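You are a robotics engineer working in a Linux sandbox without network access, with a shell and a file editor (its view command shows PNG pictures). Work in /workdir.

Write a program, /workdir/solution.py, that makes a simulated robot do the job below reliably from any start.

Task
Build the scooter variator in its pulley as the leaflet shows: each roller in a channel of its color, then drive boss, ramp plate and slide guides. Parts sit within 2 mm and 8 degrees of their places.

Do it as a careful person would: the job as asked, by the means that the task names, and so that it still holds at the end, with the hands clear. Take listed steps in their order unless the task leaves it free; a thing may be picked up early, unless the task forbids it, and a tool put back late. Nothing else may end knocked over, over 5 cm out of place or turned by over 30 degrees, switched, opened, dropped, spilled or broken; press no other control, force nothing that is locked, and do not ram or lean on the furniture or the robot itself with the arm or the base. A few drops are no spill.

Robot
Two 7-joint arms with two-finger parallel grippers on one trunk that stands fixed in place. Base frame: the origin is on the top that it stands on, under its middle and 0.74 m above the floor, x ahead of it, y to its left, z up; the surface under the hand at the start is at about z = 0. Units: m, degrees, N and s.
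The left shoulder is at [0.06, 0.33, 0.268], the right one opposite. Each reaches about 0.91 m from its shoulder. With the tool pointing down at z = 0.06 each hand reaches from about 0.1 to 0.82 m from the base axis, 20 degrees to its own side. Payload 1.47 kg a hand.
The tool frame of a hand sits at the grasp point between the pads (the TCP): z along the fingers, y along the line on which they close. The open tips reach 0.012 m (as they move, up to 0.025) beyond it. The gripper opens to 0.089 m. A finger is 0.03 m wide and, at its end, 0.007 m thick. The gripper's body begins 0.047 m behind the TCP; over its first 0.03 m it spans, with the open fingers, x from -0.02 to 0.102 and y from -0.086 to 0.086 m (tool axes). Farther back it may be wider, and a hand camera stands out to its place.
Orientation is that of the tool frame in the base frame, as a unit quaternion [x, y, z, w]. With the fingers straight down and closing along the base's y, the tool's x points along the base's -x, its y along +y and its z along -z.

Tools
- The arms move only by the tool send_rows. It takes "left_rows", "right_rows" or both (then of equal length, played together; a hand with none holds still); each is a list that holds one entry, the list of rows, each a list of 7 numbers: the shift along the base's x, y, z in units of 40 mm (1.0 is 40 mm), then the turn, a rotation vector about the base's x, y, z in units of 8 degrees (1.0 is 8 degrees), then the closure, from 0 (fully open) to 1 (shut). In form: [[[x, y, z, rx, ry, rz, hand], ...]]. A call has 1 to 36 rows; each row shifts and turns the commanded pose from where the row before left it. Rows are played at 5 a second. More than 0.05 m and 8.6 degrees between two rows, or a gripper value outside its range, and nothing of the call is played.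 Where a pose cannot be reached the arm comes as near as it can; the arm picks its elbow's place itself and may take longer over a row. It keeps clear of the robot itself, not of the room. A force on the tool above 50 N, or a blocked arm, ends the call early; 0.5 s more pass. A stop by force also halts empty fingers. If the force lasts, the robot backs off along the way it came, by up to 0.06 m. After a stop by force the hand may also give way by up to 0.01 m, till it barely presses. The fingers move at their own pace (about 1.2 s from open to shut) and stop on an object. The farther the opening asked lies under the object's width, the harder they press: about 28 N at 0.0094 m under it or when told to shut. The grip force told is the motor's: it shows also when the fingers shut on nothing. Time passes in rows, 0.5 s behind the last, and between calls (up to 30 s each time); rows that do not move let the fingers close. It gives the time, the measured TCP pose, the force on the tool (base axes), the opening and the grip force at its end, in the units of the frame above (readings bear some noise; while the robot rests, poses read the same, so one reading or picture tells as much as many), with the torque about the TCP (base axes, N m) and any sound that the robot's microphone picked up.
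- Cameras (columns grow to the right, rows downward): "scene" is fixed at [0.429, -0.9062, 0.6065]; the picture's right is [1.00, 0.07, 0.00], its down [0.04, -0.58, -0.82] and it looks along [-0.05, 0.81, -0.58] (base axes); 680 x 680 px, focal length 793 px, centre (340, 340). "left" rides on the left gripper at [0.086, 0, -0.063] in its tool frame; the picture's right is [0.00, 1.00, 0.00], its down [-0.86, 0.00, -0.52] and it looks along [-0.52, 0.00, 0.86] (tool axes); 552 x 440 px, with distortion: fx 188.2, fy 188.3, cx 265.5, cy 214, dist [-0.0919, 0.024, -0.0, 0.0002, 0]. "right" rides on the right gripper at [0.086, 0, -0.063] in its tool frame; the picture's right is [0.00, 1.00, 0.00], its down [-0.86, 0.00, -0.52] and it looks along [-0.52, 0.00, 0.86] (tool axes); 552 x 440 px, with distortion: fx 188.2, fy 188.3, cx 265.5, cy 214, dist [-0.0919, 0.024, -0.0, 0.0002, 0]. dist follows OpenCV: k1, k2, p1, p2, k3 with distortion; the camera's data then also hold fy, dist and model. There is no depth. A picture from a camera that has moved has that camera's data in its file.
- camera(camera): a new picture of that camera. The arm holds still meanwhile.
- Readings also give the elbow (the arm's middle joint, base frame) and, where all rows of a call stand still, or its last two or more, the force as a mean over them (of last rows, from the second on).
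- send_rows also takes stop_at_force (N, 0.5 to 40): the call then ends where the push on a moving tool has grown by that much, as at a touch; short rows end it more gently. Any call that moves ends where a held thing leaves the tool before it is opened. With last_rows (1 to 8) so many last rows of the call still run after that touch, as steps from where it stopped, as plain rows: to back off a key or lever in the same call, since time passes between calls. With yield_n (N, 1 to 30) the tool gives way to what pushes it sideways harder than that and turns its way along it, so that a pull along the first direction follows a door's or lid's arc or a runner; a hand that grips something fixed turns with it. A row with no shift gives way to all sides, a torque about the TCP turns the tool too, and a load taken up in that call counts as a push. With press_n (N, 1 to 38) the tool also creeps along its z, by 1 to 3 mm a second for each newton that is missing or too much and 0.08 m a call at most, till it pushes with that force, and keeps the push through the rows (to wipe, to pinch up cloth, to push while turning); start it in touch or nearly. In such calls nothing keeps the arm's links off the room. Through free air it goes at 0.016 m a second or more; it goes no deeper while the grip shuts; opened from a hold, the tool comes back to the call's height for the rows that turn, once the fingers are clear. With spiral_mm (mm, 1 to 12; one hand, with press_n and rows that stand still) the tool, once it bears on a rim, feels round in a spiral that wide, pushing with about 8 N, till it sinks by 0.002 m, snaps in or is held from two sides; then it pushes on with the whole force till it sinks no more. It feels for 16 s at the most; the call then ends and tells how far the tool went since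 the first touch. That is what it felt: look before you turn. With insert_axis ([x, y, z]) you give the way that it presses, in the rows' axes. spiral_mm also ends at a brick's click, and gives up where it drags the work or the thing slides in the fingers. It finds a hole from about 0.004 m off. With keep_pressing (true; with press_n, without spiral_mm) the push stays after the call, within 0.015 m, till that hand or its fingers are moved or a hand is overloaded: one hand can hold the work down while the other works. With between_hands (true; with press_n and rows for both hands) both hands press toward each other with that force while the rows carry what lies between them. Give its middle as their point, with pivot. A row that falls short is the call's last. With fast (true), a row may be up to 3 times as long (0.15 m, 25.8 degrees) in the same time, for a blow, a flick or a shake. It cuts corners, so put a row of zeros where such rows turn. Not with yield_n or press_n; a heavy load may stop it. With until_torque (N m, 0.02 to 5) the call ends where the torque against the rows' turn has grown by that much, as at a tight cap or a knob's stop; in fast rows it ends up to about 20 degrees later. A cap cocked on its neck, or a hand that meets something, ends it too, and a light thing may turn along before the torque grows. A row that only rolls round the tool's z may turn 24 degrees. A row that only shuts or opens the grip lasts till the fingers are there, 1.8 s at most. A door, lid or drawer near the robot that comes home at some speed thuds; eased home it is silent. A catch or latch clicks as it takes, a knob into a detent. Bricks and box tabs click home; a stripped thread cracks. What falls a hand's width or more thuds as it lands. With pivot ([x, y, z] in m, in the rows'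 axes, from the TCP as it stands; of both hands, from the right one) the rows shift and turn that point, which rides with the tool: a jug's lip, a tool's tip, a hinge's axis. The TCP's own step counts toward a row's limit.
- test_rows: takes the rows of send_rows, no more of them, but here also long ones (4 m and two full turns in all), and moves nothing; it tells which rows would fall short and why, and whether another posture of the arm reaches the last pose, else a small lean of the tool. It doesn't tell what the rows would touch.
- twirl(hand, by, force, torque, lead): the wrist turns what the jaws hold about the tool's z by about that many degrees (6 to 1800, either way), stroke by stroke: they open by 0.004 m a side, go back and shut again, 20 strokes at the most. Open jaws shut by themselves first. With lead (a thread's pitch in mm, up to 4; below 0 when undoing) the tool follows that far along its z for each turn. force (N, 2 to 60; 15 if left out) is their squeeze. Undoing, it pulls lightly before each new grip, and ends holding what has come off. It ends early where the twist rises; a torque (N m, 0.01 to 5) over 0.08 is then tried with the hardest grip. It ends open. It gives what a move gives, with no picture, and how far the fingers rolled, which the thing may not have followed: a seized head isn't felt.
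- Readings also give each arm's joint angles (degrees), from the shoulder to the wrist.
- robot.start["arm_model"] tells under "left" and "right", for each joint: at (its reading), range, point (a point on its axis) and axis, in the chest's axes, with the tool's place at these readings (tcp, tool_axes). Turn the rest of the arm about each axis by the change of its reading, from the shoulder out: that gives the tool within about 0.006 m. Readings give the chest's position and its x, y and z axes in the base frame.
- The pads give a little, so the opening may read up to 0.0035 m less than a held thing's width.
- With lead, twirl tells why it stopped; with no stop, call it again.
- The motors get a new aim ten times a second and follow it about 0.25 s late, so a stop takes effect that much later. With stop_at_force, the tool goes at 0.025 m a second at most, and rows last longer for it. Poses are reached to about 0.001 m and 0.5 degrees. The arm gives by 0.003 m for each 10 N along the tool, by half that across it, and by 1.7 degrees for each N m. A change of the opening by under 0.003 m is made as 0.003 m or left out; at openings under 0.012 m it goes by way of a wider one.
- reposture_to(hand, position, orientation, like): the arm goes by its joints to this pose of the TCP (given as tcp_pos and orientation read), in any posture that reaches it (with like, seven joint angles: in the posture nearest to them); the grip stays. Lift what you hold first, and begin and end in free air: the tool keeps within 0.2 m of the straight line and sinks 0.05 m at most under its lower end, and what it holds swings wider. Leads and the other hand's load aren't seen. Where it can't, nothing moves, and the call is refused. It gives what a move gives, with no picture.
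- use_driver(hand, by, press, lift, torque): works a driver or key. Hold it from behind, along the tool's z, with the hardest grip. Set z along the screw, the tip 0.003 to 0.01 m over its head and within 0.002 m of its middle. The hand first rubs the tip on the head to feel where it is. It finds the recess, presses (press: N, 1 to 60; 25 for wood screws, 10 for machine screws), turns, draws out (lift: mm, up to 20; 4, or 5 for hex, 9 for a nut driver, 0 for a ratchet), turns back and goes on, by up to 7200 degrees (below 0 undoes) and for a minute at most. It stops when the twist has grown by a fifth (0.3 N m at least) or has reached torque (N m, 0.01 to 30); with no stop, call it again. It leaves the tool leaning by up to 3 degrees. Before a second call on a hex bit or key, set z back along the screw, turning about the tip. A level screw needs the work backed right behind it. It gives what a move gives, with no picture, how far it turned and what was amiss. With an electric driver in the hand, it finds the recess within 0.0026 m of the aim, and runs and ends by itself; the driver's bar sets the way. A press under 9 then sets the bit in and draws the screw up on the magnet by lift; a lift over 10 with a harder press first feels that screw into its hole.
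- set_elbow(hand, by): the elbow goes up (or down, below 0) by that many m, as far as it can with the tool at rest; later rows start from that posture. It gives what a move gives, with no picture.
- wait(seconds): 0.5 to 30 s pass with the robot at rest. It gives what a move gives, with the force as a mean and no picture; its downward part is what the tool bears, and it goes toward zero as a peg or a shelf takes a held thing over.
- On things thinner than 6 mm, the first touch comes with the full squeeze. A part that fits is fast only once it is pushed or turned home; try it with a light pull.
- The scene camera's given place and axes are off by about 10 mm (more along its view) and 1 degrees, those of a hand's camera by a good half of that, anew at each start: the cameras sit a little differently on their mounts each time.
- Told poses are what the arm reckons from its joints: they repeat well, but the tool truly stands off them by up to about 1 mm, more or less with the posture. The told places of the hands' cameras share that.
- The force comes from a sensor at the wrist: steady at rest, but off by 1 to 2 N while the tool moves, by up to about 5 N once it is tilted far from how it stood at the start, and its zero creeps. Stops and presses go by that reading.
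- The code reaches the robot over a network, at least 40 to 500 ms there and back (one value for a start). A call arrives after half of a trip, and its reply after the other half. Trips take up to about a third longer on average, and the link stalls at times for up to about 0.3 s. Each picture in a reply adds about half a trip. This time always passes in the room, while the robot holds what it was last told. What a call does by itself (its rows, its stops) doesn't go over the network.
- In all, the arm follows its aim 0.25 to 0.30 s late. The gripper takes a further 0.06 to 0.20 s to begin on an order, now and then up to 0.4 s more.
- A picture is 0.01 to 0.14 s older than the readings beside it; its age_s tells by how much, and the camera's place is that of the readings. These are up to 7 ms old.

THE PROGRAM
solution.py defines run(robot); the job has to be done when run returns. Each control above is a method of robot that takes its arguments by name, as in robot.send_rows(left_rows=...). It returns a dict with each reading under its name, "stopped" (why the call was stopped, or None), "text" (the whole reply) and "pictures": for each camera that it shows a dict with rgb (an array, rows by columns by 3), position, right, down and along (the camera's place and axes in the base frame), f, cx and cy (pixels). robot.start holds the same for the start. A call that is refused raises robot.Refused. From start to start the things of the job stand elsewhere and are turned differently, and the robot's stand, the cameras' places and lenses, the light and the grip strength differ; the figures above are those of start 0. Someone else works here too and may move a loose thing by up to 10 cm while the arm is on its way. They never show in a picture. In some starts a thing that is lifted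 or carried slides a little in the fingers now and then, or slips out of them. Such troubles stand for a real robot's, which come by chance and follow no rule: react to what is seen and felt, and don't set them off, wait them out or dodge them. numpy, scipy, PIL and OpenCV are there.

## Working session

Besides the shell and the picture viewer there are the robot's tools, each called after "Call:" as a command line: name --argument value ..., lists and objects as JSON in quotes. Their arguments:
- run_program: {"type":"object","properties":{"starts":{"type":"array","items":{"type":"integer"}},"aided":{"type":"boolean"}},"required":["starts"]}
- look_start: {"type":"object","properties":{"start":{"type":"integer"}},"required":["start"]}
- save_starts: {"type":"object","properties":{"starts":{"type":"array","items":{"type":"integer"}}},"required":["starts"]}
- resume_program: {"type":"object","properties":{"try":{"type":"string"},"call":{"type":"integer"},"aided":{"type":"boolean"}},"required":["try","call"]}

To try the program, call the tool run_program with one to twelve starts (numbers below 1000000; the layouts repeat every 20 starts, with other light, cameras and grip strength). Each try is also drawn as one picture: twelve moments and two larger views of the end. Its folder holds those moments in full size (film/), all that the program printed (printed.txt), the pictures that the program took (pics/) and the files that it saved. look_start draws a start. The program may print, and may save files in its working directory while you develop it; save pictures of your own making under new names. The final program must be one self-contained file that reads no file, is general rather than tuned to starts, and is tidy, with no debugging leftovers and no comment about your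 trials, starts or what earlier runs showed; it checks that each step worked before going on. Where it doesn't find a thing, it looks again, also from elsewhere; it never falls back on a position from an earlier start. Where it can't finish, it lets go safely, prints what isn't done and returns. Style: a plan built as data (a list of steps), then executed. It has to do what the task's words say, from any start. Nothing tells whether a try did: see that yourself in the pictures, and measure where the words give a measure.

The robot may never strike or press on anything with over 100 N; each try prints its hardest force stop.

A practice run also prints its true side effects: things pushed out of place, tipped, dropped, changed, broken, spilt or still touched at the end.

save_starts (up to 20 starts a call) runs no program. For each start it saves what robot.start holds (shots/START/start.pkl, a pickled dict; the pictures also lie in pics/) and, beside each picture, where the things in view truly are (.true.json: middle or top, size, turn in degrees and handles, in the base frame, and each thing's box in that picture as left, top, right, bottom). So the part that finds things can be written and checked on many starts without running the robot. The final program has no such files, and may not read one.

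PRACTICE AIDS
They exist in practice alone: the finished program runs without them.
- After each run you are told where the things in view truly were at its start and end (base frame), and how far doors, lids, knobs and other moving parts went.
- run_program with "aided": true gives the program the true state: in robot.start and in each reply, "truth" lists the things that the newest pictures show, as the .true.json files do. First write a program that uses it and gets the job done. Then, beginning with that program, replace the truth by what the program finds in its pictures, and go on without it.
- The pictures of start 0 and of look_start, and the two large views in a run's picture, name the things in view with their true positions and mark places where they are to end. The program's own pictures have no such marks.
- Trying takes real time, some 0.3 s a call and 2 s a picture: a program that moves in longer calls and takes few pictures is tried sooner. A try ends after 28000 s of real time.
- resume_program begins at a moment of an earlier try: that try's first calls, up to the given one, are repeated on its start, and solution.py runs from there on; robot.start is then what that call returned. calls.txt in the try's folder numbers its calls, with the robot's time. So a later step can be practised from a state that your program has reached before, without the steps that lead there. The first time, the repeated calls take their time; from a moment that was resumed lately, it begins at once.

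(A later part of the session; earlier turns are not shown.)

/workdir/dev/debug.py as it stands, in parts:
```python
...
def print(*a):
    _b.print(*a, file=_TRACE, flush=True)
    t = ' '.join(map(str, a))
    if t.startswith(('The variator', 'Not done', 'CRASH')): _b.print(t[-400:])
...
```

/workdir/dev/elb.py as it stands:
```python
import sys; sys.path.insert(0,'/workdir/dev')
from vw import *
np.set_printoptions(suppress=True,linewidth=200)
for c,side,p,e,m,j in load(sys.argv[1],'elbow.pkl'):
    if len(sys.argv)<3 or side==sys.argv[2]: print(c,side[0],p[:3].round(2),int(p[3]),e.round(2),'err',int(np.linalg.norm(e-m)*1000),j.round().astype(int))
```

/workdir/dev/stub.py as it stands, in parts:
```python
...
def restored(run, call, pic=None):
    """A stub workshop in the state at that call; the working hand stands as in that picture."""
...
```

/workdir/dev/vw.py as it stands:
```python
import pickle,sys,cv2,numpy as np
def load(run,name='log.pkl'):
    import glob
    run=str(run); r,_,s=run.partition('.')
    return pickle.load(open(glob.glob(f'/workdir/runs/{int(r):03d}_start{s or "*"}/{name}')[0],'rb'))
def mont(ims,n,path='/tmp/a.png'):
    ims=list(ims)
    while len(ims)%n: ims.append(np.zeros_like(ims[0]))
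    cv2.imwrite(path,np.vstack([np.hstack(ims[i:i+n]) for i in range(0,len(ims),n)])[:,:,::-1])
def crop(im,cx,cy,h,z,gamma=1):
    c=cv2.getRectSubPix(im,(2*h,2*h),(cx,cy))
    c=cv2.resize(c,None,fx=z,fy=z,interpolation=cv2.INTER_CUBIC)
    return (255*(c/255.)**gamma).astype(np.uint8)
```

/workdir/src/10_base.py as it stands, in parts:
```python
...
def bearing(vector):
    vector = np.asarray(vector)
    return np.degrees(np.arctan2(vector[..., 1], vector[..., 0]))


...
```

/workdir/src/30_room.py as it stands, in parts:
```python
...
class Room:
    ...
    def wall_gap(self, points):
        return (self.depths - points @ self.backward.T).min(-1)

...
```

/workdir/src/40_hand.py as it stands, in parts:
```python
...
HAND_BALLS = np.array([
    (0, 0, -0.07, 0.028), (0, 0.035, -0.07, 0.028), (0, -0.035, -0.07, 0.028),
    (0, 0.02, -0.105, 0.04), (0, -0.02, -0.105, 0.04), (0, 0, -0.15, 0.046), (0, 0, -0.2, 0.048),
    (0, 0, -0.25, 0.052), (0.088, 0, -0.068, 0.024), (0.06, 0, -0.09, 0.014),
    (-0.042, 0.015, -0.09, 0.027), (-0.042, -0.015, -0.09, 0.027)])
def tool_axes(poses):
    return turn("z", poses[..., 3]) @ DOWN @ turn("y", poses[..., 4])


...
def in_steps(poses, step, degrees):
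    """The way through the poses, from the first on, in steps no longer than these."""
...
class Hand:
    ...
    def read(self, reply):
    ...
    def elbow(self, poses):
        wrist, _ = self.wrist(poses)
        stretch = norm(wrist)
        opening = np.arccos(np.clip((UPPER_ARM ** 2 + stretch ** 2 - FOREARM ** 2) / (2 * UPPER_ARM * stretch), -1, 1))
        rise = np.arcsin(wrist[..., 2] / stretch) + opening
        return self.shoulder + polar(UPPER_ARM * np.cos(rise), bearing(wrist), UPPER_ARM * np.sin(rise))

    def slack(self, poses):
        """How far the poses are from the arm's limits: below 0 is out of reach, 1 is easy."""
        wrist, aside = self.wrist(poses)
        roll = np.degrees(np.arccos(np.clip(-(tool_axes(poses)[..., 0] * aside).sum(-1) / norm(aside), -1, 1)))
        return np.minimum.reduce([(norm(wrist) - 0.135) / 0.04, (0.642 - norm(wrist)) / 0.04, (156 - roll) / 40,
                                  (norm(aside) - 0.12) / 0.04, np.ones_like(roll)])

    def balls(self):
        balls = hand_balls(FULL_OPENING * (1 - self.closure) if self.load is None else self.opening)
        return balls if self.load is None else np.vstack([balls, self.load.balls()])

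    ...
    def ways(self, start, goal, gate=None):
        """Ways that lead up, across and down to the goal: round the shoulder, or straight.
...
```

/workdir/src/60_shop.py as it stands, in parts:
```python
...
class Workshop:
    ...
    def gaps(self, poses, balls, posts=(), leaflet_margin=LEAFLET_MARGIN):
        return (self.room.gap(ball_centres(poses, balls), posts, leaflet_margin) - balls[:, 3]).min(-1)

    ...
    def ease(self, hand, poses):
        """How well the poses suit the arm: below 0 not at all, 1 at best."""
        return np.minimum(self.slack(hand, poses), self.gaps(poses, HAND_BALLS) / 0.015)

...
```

```bash
cd /workdir; sed -n '/state at call 3[23][0-9]/,$p' runs/039_start20/trace.txt | cut -c1-250 | head -50; python3 dev/elb.py 39.20 | tail -12; echo; sed -n '/state at call 301/,/state at call 3[5-9][0-9]/p' runs/039_start22/trace.txt | cut -c1-250; python3 dev/elb.py 39.22 | awk '$1>325 && $1<350'
```

```text
    [state at call 325, cpu 45]
    choices [(3.6, [0.22, -0.14], 'right', True), (3.2, [0.22, -0.14], 'left', True), (2.9, [0.26, -0.3], 'left', True)]
    [pic 55 examine]
    [pic 56 examine]
    hypotheses [(0, 0.091), (0, 0.158), (0, 0.094), (1, 0.165), (1, 0.148), (1, 0.166), (1, 0.148)]
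    tilted 9.1 0.084
    examined [ 220.2 -141.     7.6] 0.3 [ 219.9 -141.4   -0.5] 153.3 up [0. 0. 1.] 0.091
    choices [(4.5, [0.22, -0.14], 'right', True), (3.9, [0.22, -0.14], 'left', True), (0.9, [0.22, -0.14], 'right', False)]
    [pic 57 pick]
    again [0.1 0.  0.7] 0.086 grasp [-207.    0.] 0.017 0.031
    gripped 0.0168 [ 0.2 -0.2  0.1] [ 0.   0.  -0.3]
    [pic 58 seat_guide] held [-0.3  0.5 -0.7] tilt 0
    pulley [0.55 0.22 0.01 0.09] 59.0
    notch 56 -0.16
      on fin False [-1.  -0.3  7.6] [-0.2  0.2  0. ]
      against [0.4 0.  7.5] [ 0.1 -0.1 -0.2]
      foot in False [-0.1 -0.1  4. ] [ 0.3  0.4 -0.2]
      home [-0.8 -0.6  0.2] [ 0.   0.4 -0.6]
    [pic 59 review] plate r1.0 z55 tilt0 yaw0; guide r46.0 z56 tilt0 yaw-1; guide r46.8 z56 tilt0 yaw-1;
    pulley [-0.1  -0.01  0.34 -0.03] 58.0
    [pic 60 guide_sits]
    [pic 61 guide_sits]
    guide 30 [ 0.6 -0.2] [-0.]
    [pic 62 guide_sits]
    [pic 63 guide_sits]
    guide 150 [ 0.7 -0.3] [1.]
slide guide at 270 degrees
    [state at call 373, cpu 48]
    choices [(3.0, [0.26, -0.3], 'left', True), (0.2, [0.26, -0.3], 'right', False), (-0.5, [0.26, -0.3], 'left', False)]
slide guide at 270 degrees: the pulley's marks are not seen
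slide guide at 270 degrees
    [state at call 380, cpu 51]
slide guide at 270 degrees: the pulley's marks are not seen
slide guide at 270 degrees
    [state at call 380, cpu 55]
slide guide at 270 degrees: the pulley's marks are not seen
slide guide at 270 degrees
    [state at call 380, cpu 58]
slide guide at 270 degrees: the pulley's marks are not seen
slide guide at 270 degrees
    [state at call 380, cpu 61]
slide guide at 270 degrees: the pulley's marks are not seen
slide guide at 270 degrees
    [state at call 380, cpu 65]
slide guide at 270 degrees: the pulley's marks are not seen
slide guide at 270 degrees
    [state at call 380, cpu 68]
slide guide at 270 degrees: the pulley's marks are not seen
slide guide at 270 degrees
    [state at call 380, cpu 71]
364 r [ 0.33 -0.17  0.11] -149 [ 0.02 -0.36  0.56] err 1 [ 31 -19  -1 158  -1  41   0]
367 r [ 0.28 -0.31  0.11] -119 [-0.1  -0.4   0.51] err 60 [ 19 -45 -18 173 -16  52 -43]
368 r [ 0.28 -0.31  0.11] -119 [-0.1  -0.36  0.52] err 20 [ 10 -44  -6 173  -6  50 -51]
371 r [ 0.33 -0.26  0.11] -59 [-0.01 -0.39  0.55] err 35 [ 29 -27 -15 163 -10  44 -98]
372 r [ 0.33 -0.26  0.11] -59 [-0.02 -0.36  0.55] err 9 [  19  -27   -4  163   -3   44 -103]
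375 r [ 0.32 -0.51  0.19] -128 [-0.04 -0.32  0.55] err 48 [-15 -29 -18 149 -10  59 -78]
376 r [ 0.32 -0.51  0.19] -128 [-0.02 -0.29  0.55] err 10 [-30 -27  -4 149  -2  58 -84]
377 r [ 0.12 -0.68  0.28] 165 [ 0.   -0.28  0.56] err 45 [-57 -24 -19 131  -8  72 -58]
378 r [ 0.12 -0.68  0.28] 165 [ 0.04 -0.27  0.56] err 11 [-74 -23  -5 131  -2  72 -63]
379 r [-0.14 -0.68  0.36] 104 [ 0.04 -0.29  0.56] err 33 [-94 -16 -22 111  -6  84 -39]
380 r [-0.14 -0.68  0.36] 104 [ 0.06 -0.3   0.56] err 10 [-111  -15   -7  111   -2   84  -43]
381 l [0.06 0.58 0.46] -45 [-0.01  0.21  0.53] err 68 [-66 -38 -12 110  -8 107  56]

    [state at call 301, cpu 28]
    choices [(2.9, [0.22, 0.36], 'left', True), (-0.5, [0.22, 0.36], 'left', False), (-2.6, [0.22, 0.36], 'right', False)]
    [pic 44 examine]
    [pic 45 examine]
    hypotheses [(0, 0.046), (0, 0.046), (0, 0.047), (2, 0.16), (2, 0.142), (2, 0.137), (2, 0.157), (2, 0.162), (1, 0.199), (2, 0.194)]
    tilted 0.1 0.047
    examined [220.9 363.9  20.6] 0.1 [220.8 363.8  21.3] 101.1 up [ 0. -1.  0.] 0.046
    choices [(2.0, [0.22, 0.36], 'left', True), (1.7, [0.22, 0.36], 'right', True), (-0.4, [0.22, 0.36], 'left', False)]
    [pic 46 pick]
    again [0.  0.3 5. ] 0.019 grasp [-79.  36.] 0.015 0.029
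    gripped 0.0 [ 0.1 -0.2  0.2] [1.8 1.  0.2]
yellow roller at 300 degrees: the fingers missed the yellow roller
    [pic 47 free_hand]
    [pic 48 review]
    pulley [ 0.15 -0.14 -0.    0.18] 117.0
yellow roller at 300 degrees
    [state at call 330, cpu 31]
    choices [(1.6, [0.22, 0.36], 'right', True), (-0.4, [0.22, 0.36], 'left', False), (-0.5, [0.22, 0.36], 'left', True)]
    [pic 49 calibrate]
    [pic 50 calibrate]
    [pic 51 calibrate]
    [pic 52 calibrate]
    [pic 53 calibrate]
  calibrated right [ 0.3044  0.1495 36.3504  0.    ] [-0.0009 -0.0016 -0.0018  0.4255 -0.2153  0.3249] 74.2 5
    [pic 54 examine]
    [unreach] right [  0.24   0.36   0.1  160.     0.  ] 5 right hand would fall short: row 4, 5 (row 4: the arm would meet the other arm; short by 0.005 m and 13.0 degrees; no clear posture reaches the last pose from here; it does with the tool turn
    [pic 55 examine]
    hypotheses [(0, 0.058), (0, 0.057), (0, 0.057), (2, 0.158), (2, 0.156), (2, 0.278), (2, 0.268), (2, 0.155)]
    tilted 4.2 0.048
    examined [220.7 366.   19.9] 1.0 [221.3 366.4  19.4] 101.6 up [ 0. -1.  0.] 0.057
    choices [(2.5, [0.22, 0.37], 'right', True), (-1.0, [0.22, 0.37], 'right', False), (-1.4, [0.22, 0.37], 'left', True)]
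    [pic 56 pick]
    again [-0.2 -0.1  0.9] 0.1 grasp [-258.  -12.] 0.015 0.029
    gripped 0.0148 [ 0.4 -0.5  1. ] [-0.6 -0.2 -0.5]
yellow roller at 300 degrees: the right hand was stopped on its way
    [unreach] right [  0.246   0.338   0.16  320.      0.   ] 5 right hand would fall short: row 4, 5 (row 4: the arm would meet the other arm; short by 0.114 m and 30.0 degrees; no clear posture reaches the last pose from here; it does with the tool
    [pic 57 review]
    pulley [-0.22 -0.37 -0.05 -0.17] 96.0
yellow roller at 300 degrees
    [state at call 401, cpu 36]
    choices []
    [pic 58 search]
    choices [(1.7, [0.22, 0.37], 'left', True), (-1.7, [0.22, 0.37], 'left', False), (-2.4, [0.22, 0.37], 'right', False)]
    [pic 59 examine]
    [pic 60 examine]
    hypotheses [(0, 0.042), (0, 0.042), (0, 0.042), (2, 0.162), (2, 0.145), (2, 0.146), (2, 0.161), (1, 0.209), (2, 0.144), (2, 0.171)]
    tilted 0.1 0.042
    examined [221.6 368.8  20.2] 0.1 [221.6 368.4  20.8] 100.5 up [ 0. -1.  0.] 0.042
    choices [(1.9, [0.22, 0.37], 'left', True), (1.7, [0.22, 0.37], 'right', True), (-0.5, [0.22, 0.37], 'left', False)]
    [pic 61 pick]
    again [ 0.1 -0.2  1.4] 0.027 grasp [-259.   36.] 0.015 0.029
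    gripped 0.0148 [ 0.1 -0.2 -0.9] [-1.  -0.2 -1.3]
    [pic 62 seat_straight] held [-0.2  0.2 -0. ] tilt 91
    pulley [ 0.91  1.12  0.04 -0.02] 50.0
    down [-0.  -0.1 -1.   0.   0.2] [ 0.6  0.2 -0.5]
    [pic 63 review]
    pulley [ 0.68 -0.56 -0.77 -0.67] 110.0
drive boss
    [state at call 458, cpu 39]
    choices [(4.0, [0.23, -0.16], 'left', True), (3.1, [0.23, -0.16], 'right', True), (-0.1, [0.23, -0.16], 'left', False)]
    [pic 64 examine]
    [pic 65 examine]
    hypotheses [(0, 0.129), (0, 0.128), (1, 0.657), (1, 0.657), (1, 0.651), (1, 0.662), (2, 0.721), (1, 0.597)]
    tilted 0.8 0.126
    examined [ 231.1 -157.7   37.7] 0.3 [ 230.6 -156.3   -0.1] 0.0 up [0. 0. 1.] 0.128
    choices [(5.1, [0.23, -0.16], 'left', True), (4.3, [0.23, -0.16], 'right', True), (1.0, [0.23, -0.16], 'left', False)]
    [pic 66 pick]
    again [ 0.   0.3 -0.7] 0.053 grasp [0. 0.] 0.02 0.034
    gripped 0.02 [ 0.3 -0.2  0.7] [ 0.3  0.7 -0.1]
    [pic 67 seat_straight] held [ 1.  -0.4  0.2] tilt 0
    pulley [ 0.12  0.4  -0.03  0.26] 83.0
    down [ 0.3 -0.   0.6 -0.1 -0.1] [ 0.2  0.6 -0.9]
    [pic 68 review]
    pulley [-0.49 -0.49  0.03 -0.04] 115.0
ramp plate
    [state at call 490, cpu 46]
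    choices [(4.2, [0.31, -0.05], 'left', True), (3.5, [0.31, -0.05], 'right', True), (0.1, [0.31, -0.05], 'left', False)]
    [pic 69 examine]
    [pic 70 examine]
    hypotheses [(0, 0.065), (0, 0.065), (0, 0.067)]
    tilted 1.4 0.064
    examined [305.5 -42.    5.2] 0.1 [312.9 -39.1  -1.8] 62.8 up [0. 0. 1.] 0.065
    choices [(4.9, [0.31, -0.04], 'left', True), (4.2, [0.31, -0.04], 'right', True), (0.8, [0.31, -0.04], 'left', False)]
    [pic 71 pick]
    again [-0.   0.1  0.2] 0.052 grasp [63.  0.] 0.032 0.046
    gripped 0.032 [0.1 0.4 0.6] [-0.1  0.3 -0.1]
    [pic 72 seat_plate] held [ 0.6 -0.1  0.6] tilt 0
    pulley [ 0.2   0.11 -0.14  0.4 ] 33.0
    plate 57 -0.29 [ 0.2 -1.5  0. ] 72.1
    down [ 0.2 -0.4 -0.1  0.   0.1] [ 0.3  0.2 -1.6]
    [pic 73 seat_plate] held [-0.4  0.9 -0.3] tilt 1
    pulley [-0.26 -0.19  0.08  0.17] 36.0
    plate 55 0.12 [0. 0. 0.] 45.2
    [pic 74 review] plate r0.0 z55 tilt0 yaw0;
    pulley [ 0.11  0.06  0.06 -0.47] 58.0
    plate sits 70 [[0.28, 0.0], [-0.35, 0.11], [0.06, 0.61]]
slide guide at 30 degrees
    [state at call 522, cpu 49]
    choices [(4.4, [0.2, 0.04], 'left', True), (3.8, [0.18, 0.13], 'left', True), (3.6, [0.2, 0.04], 'right', True)]
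    [pic 75 examine]
    [pic 76 examine]
    hypotheses [(0, 0.075), (0, 0.132), (0, 0.078), (1, 0.15), (1, 0.147), (3, 0.209), (5, 0.215)]
    tilted 2.0 0.074
    examined [199.3  43.1   9.5] 0.1 [199.4  43.3  -0.7] -18.5 up [0. 0. 1.] 0.075
    choices [(4.7, [0.2, 0.04], 'left', True), (3.9, [0.2, 0.04], 'right', True), (1.0, [0.2, 0.04], 'left', False)]
    [pic 77 pick]
    again [-0.   0.  -0.6] 0.047 grasp [162.   0.] 0.017 0.031
    gripped 0.0168 [ 0.7 -0.  -0.1] [ 0.1  0.4 -0.4]
    [pic 78 seat_guide] held [-0.7  0.1 -0.6] tilt 0
    pulley [-0.23 -0.42  0.06  0.24] 34.0
    notch 26 0.09
      on fin False [-1.3  0.3  7.4] [ 0.3 -0.3 -0.5]
      against [2.  0.  7.5] [-0.2  0.   0.2]
      foot in False [1.8 0.1 3.6] [ 0.4  0.3 -0.4]
      home [ 0.6  0.  -0.3] [ 1.1  0.6 -0.3]
    [pic 79 review] plate r0.0 z55 tilt0 yaw1; guide r45.2 z56 tilt0 yaw1;
    pulley [ 0.78  0.94 -0.46 -0.27] 59.0
    [pic 80 guide_sits]
    [pic 81 guide_sits]
    guide 30 [0.5] [0.4]
slide guide at 150 degrees
    [state at call 562, cpu 52]
    choices [(3.5, [0.18, 0.13], 'left', True), (3.3, [0.28, -0.26], 'left', True), (3.2, [0.18, 0.13], 'right', True)]
    [pic 82 examine]
    [pic 83 examine]
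    hypotheses [(0, 0.085), (0, 0.085), (0, 0.143), (1, 0.102), (1, 0.168), (1, 0.1), (2, 0.204), (3, 0.201)]
    tilted 2.0 0.083
    examined [179.9 132.6   7.2] 0.6 [179.7 132.9  -1.6] 66.8 up [0. 0. 1.] 0.085
    choices [(4.1, [0.18, 0.13], 'left', True), (3.7, [0.18, 0.13], 'right', True), (0.5, [0.18, 0.13], 'left', False)]
    [pic 84 pick]
    again [-0.   0.1 -0.1] 0.052 grasp [67.  0.] 0.017 0.031
    gripped 0.0168 [0.3 0.6 0.4] [ 0.2  0.5 -0.3]
    [pic 85 seat_guide] held [0.5 0.2 1.1] tilt 0
    pulley [-0.25 -0.12  0.03  0.18] 59.0
    notch 54 0.26
      on fin False [-2.1 -0.2  7.6] [-0.3 -0.5 -0.5]
      against [2.2 0.4 7.5] [-0.3 -0.5 -0.5]
      foot in False [2.5 0.7 3.2] [-0.3 -0.3 -0.6]
      home [0.8 0.2 0.8] [1.  0.8 0.7]
    [pic 86 review] plate r1.0 z55 tilt0 yaw0; guide r44.2 z56 tilt0 yaw0; guide r45.6 z56 tilt0 yaw0;
    pulley [-0.48  0.14  0.47 -0.2 ] 59.0
    [pic 87 guide_sits]
    [pic 88 guide_sits]
    guide 30 [0.8] [1.]
    [pic 89 guide_sits]
    [pic 90 guide_sits]
    guide 150 [-0.2  0.3] [0.9]
slide guide at 270 degrees
    [state at call 613, cpu 55]
    choices [(3.5, [0.28, -0.26], 'left', True), (2.3, [0.28, -0.26], 'right', True), (-0.2, [0.28, -0.26], 'left', False)]
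    [pic 91 examine]
    [pic 92 examine]
    hypotheses [(0, 0.085), (0, 0.14), (0, 0.218), (1, 0.164), (1, 0.207), (1, 0.184), (3, 0.211)]
    tilted 4.5 0.076
    examined [ 278.5 -250.4    7.4] 0.0 [ 278.4 -250.4   -1.8] 161.0 up [0. 0. 1.] 0.085
    choices [(4.2, [0.28, -0.25], 'left', True), (3.4, [0.28, -0.25], 'right', True), (0.9, [0.28, -0.25], 'left', False)]
    [pic 93 pick]
    again [-0.1 -0.1  0.5] 0.028 grasp [-19.   0.] 0.017 0.031
    gripped 0.0168 [0.1 0.3 0.6] [ 0.3  0.5 -0.7]
    [pic 94 seat_guide] held [ 1.3 -0.1 -0.1] tilt 0
    pulley [-0.18  0.16 -0.04  0.66] 36.0
    notch 27 0.43
      on fin False [-2.1 -1.1  7.4] [ 0.1  0.5 -0.5]
      against [ 0.2 -0.   7.8] [-0.   0.5 -0.9]
      foot in False [-1.   0.2  3. ] [-0.4 -0.9 -1.2]
      home [-0.   0.2  0.2] [-0.5  0.2 -0.5]
    [pic 95 review] plate r0.0 z55 tilt0 yaw0; guide r45.3 z56 tilt0 yaw0; guide r45.7 z56 tilt0 yaw0; guide r46.4 z56 tilt0 yaw-1;
    pulley [ 0.06 -0.64  1.18 -0.74] 60.0
    [pic 96 guide_sits]
    [pic 97 guide_sits]
    guide 30 [-0.5  0.7] [1.1]
    [pic 98 guide_sits]
    [pic 99 guide_sits]
    guide 150 [0.3] [0.9]
    [pic 100 guide_sits]
    [pic 101 guide_sits]
    guide 270 [ 0.2 -0. ] [0.1]
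The variator is built.
[calls 667]
328 l [0.28 0.23 0.14] -100 [-0.08  0.4   0.52] err 9 [ 27 -42  -3 168  -2  54 106]
329 l [0.28 0.1  0.11] -119 [0.02 0.36 0.56] err 10 [ 40 -19   6 158   3  41 104]
332 l [0.39 0.31 0.17] -91 [-0.    0.36  0.56] err 28 [ 17 -23 -14 149  -7  53  97]
333 l [0.33 0.55 0.23] -64 [-0.04  0.35  0.55] err 83 [ -2 -28 -33 139 -16  66  90]
334 l [0.33 0.55 0.23] -64 [-0.01  0.3   0.56] err 22 [-29 -24 -10 139  -4  64  80]
335 l [0.11 0.7  0.3 ] -37 [-0.01  0.29  0.55] err 66 [-47 -24 -29 126 -12  76  71]
336 l [0.11 0.7  0.3 ] -37 [0.04 0.28 0.56] err 11 [-75 -21  -6 126  -2  75  62]
337 l [-0.14  0.68  0.36] -15 [0.03 0.29 0.56] err 42 [-88 -17 -27 111  -8  85  52]
338 l [-0.14  0.68  0.36] -15 [0.07 0.3  0.56] err 8 [-113  -15   -6  111   -2   84   46]
340 r [ 0.14 -0.75  0.31] 156 [ 0.06 -0.33  0.57] err 4 [-85 -10   5 114   1  76 -56]
341 r [ 0.4  -0.63  0.26] -154 [ 0.09 -0.35  0.56] err 7 [-67  -3  25 114   2  69 -68]
342 r [ 0.41 -0.63  0.26] -154 [ 0.09 -0.35  0.56] err 2 [-51  -3  10 114   1  69 -67]
343 r [ 0.56 -0.37  0.21] -105 [ 0.14 -0.35  0.55] err 13 [-30   7  26 113  -3  62 -76]
344 r [ 0.56 -0.37  0.21] -105 [ 0.14 -0.34  0.55] err 1 [ -8   6   4 113   0  61 -78]
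345 r [ 0.5  -0.04  0.16] -56 [ 0.18 -0.28  0.53] err 27 [ 13  17  22 109  -8  56 -85]
346 r [ 0.5  -0.04  0.16] -56 [ 0.17 -0.26  0.54] err 4 [ 30  16   4 109  -1  55 -90]
347 r [0.35 0.15 0.12] -20 [ 0.17 -0.2   0.51] err 28 [ 44  25  17 104  -9  52 -94]
348 r [0.35 0.15 0.12] -20 [ 0.15 -0.19  0.52] err 4 [  57   24    3  104   -1   52 -100]
```

```bash
cd /workdir; grep -B9 -A1 "does not go in" runs/039_start22/trace.txt | cut -c1-150; cat > /tmp/t.py <<'E'
exec(open('/workdir/dev/stub.py').read())
s=restored('39.20',380); h=s.hand
E=[e for e in load('39.20','elbow.pkl') if e[1]=='left'][-1]
s.robot.state['left_tcp_pos']=E[2][:3]; s.robot.state['left_orientation']=Rotation.from_matrix(tool_axes(E[2])).as_quat(); h.read(dict(s.robot.state,stopped=None))
print(h.side,h.pose,h.roll(h.pose),s.room.depths,s.room.backward[3])
place=np.r_[s.pulley[:2],0.13]
for roll in (100,0,-100):
    goal=np.r_[place,bearing(place-h.shoulder)+180+roll,0]
    print('goal',goal.round(3),s.ease(h,goal),h.slack(goal),s.room.wall_gap(h.elbow(goal)),s.gaps(goal,HAND_BALLS))
    for way in h.ways(h.pose,goal):
        poses=np.vstack([way[0],in_steps(way,0.02,10)]); a=s.gaps(poses,h.balls()); b=s.slack(h,poses)
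        print('   z',way[0,2].round(3),'gap',a.min().round(4),poses[a.argmin()].round(3),'slack',b.min().round(2),poses[b.argmin()].round(3))
E
python3 /tmp/t.py
```

```text
    [pic 19 pick]
    again [ 0.1 -0.1 -0.1] 0.01 grasp [-258.   24.] 0.015 0.029
    gripped 0.0148 [ 0.1 -0.3  0.5] [-0.8  0.1 -0.9]
    [pic 20 seat_straight] held [0.1 0.3 0.8] tilt 90
    pulley [ 0.2   0.34 -0.12  0.83] 61.0
    stopped 3.8 [ 0.1  0.7 -0.5]
    stopped 3.5 [-0.1  0.2 -0.3]
    stopped 3.5 [ 0.5  0.3 -0.3]
    down [ 0.6 -0.2  3.5 -0.1  0.2] [ 0.5  0.3 -0.3]
red roller at 240 degrees: the red roller does not go in
    set down [ 0.418  0.016  0.04  60.     0.   ] [ 0.7 -0.   1. ]
--
    [pic 35 pick]
    again [-0.1  0.3 -1.2] 0.024 grasp [-79.   0.] 0.015 0.029
    gripped 0.0152 [-0.3  0.7 -0.6] [ 0.2  0.3 -0.1]
    [pic 36 seat_straight] held [-0.3  0.5 -0.3] tilt 90
    pulley [ 0.01 -0.14  0.05 -0.06] 107.0
    stopped 3.2 [ 0.3  0.2 -0.1]
    stopped 3.3 [0.3 0.  0. ]
    stopped 3.1 [0.2 0.3 0. ]
    down [ 0.2 -0.8  3.1  0.   0.1] [0.2 0.3 0. ]
yellow roller at 180 degrees: the yellow roller does not go in
    set down [  0.151   0.08    0.035 210.      0.   ] [ 0.1 -0.4 -0.2]
left [  0.0599       0.5803       0.457      -45.28371636  -0.36136499] 44.693392801192886 [0.73583599 0.68367183 0.6331142  0.60715164 0.62247949 0.63610116 0.64797932] [0.69966334 0.71447268 0.        ]
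goal [  0.357  -0.209   0.13  218.845   0.   ] 1.0 1.0 0.3884634482522201 0.17200000000000001
   z 0.457 gap -0.1705 [  0.428   0.503   0.347 268.481  -0.24 ] slack 1.0 [  0.06    0.58    0.457 314.716  -0.361]
   z 0.457 gap -0.0008 [  0.165   0.301   0.341 246.625  -0.233] slack -0.8 [  0.14    0.367   0.368 268.613  -0.263]
   z 0.457 gap -0.0532 [  0.293   0.478   0.366 272.561  -0.261] slack 1.0 [  0.06    0.58    0.457 314.716  -0.361]
   z 0.457 gap -0.1705 [  0.428   0.503   0.358 268.481  -0.24 ] slack 1.0 [  0.06    0.58    0.457 314.716  -0.361]
   z 0.457 gap 0.0059 [  0.171   0.284   0.346 241.129  -0.226] slack -0.8 [  0.14    0.367   0.377 268.613  -0.263]
   z 0.457 gap -0.0532 [  0.293   0.478   0.375 272.561  -0.261] slack 1.0 [  0.06    0.58    0.457 314.716  -0.361]
   z 0.457 gap -0.1705 [  0.428   0.503   0.405 268.481  -0.24 ] slack 0.85 [  0.357  -0.209   0.302 218.845  -0.   ]
   z 0.457 gap 0.0316 [  0.06    0.58    0.457 314.716  -0.361] slack -0.8 [  0.141   0.365   0.415 268.113  -0.263]
   z 0.457 gap -0.0532 [  0.293   0.478   0.414 272.561  -0.261] slack 0.85 [  0.357  -0.209   0.302 218.845   0.   ]
goal [  0.357  -0.209   0.13  118.845   0.   ] 1.0 1.0 0.3884634482522201 0.17200000000000001
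   z 0.457 gap -0.1929 [  0.428   0.503   0.347 234.931  -0.24 ] slack 1.0 [  0.06    0.58    0.457 314.716  -0.361]
   z 0.457 gap 0.005 [  0.165   0.301   0.341 211.209  -0.233] slack -0.8 [  0.14    0.367   0.368 241.529  -0.263]
   z 0.457 gap -0.0769 [  0.282   0.492   0.371 249.034  -0.267] slack 1.0 [  0.06    0.58    0.457 314.716  -0.361]
   z 0.457 gap -0.1929 [  0.428   0.503   0.358 234.931  -0.24 ] slack 1.0 [  0.06    0.58    0.457 314.716  -0.361]
   z 0.457 gap 0.0105 [  0.165   0.301   0.353 211.209  -0.233] slack -0.8 [  0.14    0.367   0.377 241.529  -0.263]
   z 0.457 gap -0.0769 [  0.282   0.492   0.38  249.034  -0.267] slack 1.0 [  0.06    0.58    0.457 314.716  -0.361]
   z 0.457 gap -0.1929 [  0.428   0.503   0.405 234.931  -0.24 ] slack 0.85 [  0.357  -0.209   0.302 118.845  -0.   ]
   z 0.457 gap 0.0316 [  0.06    0.58    0.457 314.716  -0.361] slack -0.81 [  0.141   0.365   0.415 240.84   -0.263]
   z 0.457 gap -0.0769 [  0.282   0.492   0.416 249.034  -0.267] slack 0.85 [  0.357  -0.209   0.302 118.845   0.   ]
goal [ 0.357 -0.209  0.13  18.845  0.   ] 1.0 1.0 0.3884634482522201 0.14676113772856333
   z 0.457 gap -0.1863 [  0.428   0.503   0.347 201.382  -0.24 ] slack 1.0 [  0.06    0.58    0.457 314.716  -0.361]
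   z 0.457 gap 0.0172 [  0.153   0.334   0.355 195.119  -0.248] slack -0.81 [  0.14    0.367   0.368 214.446  -0.263]
   z 0.457 gap -0.0896 [  0.252   0.534   0.389 241.284  -0.286] slack 1.0 [  0.06    0.58    0.457 314.716  -0.361]
   z 0.457 gap -0.1863 [  0.428   0.503   0.358 201.382  -0.24 ] slack 1.0 [  0.06    0.58    0.457 314.716  -0.361]
   z 0.457 gap 0.0228 [  0.153   0.334   0.365 195.119  -0.248] slack -0.81 [  0.14    0.367   0.377 214.446  -0.263]
   z 0.457 gap -0.0896 [  0.252   0.534   0.395 241.284  -0.286] slack 1.0 [  0.06    0.58    0.457 314.716  -0.361]
   z 0.457 gap -0.1863 [  0.428   0.503   0.405 201.382  -0.24 ] slack 0.85 [ 0.357 -0.209  0.302 18.845 -0.   ]
   z 0.457 gap 0.0316 [  0.06    0.58    0.457 314.716  -0.361] slack -0.81 [  0.14    0.367   0.415 214.446  -0.263]
   z 0.457 gap -0.0896 [  0.252   0.534   0.425 241.284  -0.286] slack 0.85 [ 0.357 -0.209  0.302 18.845  0.   ]
```

```bash
cd /workdir; python3 dev/elb.py 39.20 left; python3 dev/elb.py 38.20 left;  python3 - <<'E'
exec(open('/workdir/dev/stub.py').read())
S=load('39.20','states.pkl')
for c in list(S)[:3]: print(c,S[c]['room']['depths'])
import glob
for d in sorted(glob.glob('/workdir/runs/03[89]_*')):
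    S=pickle.load(open(d+'/states.pkl','rb'))
    if S:
        c=max(S); r=S[c]['room']; print(d[-11:],(r['depths']-r['backward'][:,:2]@S[c]['pulley'][:2]).round(2), bearing(r['backward'][3]).round())
E
```

```text
0 l [ 0.46 -0.03  0.26] 0 [0.16 0.27 0.54] err 25 [  19   14   26   96   -7   72 -133]
1 l [ 0.46 -0.03  0.26] 44 [0.16 0.27 0.54] err 21 [ 23  14  22  96  -6  72 -89]
6 l [0.32 0.19 0.33] 109 [-0.08  0.34  0.53] err 53 [ 11 -37  13 132   8  84 -50]
7 l [0.21 0.35 0.38] -172 [-0.16  0.26  0.45] err 43 [-17 -61   4 134   3 107  -7]
8 l [0.13 0.47 0.42] -103 [-0.09  0.18  0.47] err 63 [-46 -56  -6 125  -5 111  25]
9 l [0.06 0.58 0.46] -45 [-0.01  0.21  0.53] err 67 [-66 -38 -12 110  -8 107  56]
381 l [0.06 0.58 0.46] -45 [-0.01  0.21  0.53] err 68 [-66 -38 -12 110  -8 107  56]
0 l [ 0.46 -0.03  0.26] 0 [0.16 0.27 0.54] err 25 [  19   14   26   96   -7   72 -133]
2 l [0.47 0.1  0.31] 62 [0.1  0.31 0.56] err 2 [ 11  -2  17 105   1  77 -90]
3 l [0.47 0.1  0.31] 62 [0.1  0.31 0.56] err 2 [ 11  -2  17 105   1  77 -90]
4 l [0.45 0.23 0.36] 119 [0.03 0.32 0.56] err 15 [  2 -15  11 111   3  84 -48]
61 [0.73583599 0.68367183 0.6331142  0.60715164 0.62247949 0.63610116 0.64797932]
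91 [0.73583599 0.68367183 0.6331142  0.60715164 0.62247949 0.63610116 0.64797932]
124 [0.73583599 0.68367183 0.6331142  0.60715164 0.62247949 0.63610116 0.64797932]
038_start20 [0.58 0.55 0.52 0.5  0.52 0.54 0.56] 45.0
038_start25 [0.49 0.47 0.49 0.52 0.54 0.57 0.59] 51.0
038_start27 [0.54 0.52 0.49 0.52 0.55 0.58 0.61] -43.0
038_start28 [0.54 0.52 0.5  0.5  0.53 0.56 0.59] -44.0
038_start29 [0.64 0.62 0.6  0.58 0.55 0.53 0.5 ] -56.0
038_start35 [0.56 0.53 0.5  0.48 0.51 0.54 0.57] 0.0
038_start39 [0.56 0.54 0.51 0.49 0.5  0.53 0.56] -46.0
039_start20 [0.57 0.54 0.51 0.51 0.54 0.58 0.61] 46.0
039_start21 [0.65 0.62 0.59 0.56 0.53 0.51 0.48] -10.0
039_start22 [0.55 0.58 0.61 0.64 0.67 0.69 0.72] 15.0
039_start23 [0.7  0.68 0.65 0.63 0.6  0.58 0.56] -18.0
039_start32 [0.5  0.51 0.54 0.57 0.61 0.64 0.66] 7.0
039_start33 [0.61 0.58 0.56 0.52 0.49 0.49 0.53] 40.0
039_start34 [0.59 0.57 0.54 0.52 0.49 0.5  0.54] -4.0
039_start37 [0.58 0.56 0.53 0.5  0.49 0.53 0.56] -3.0
```

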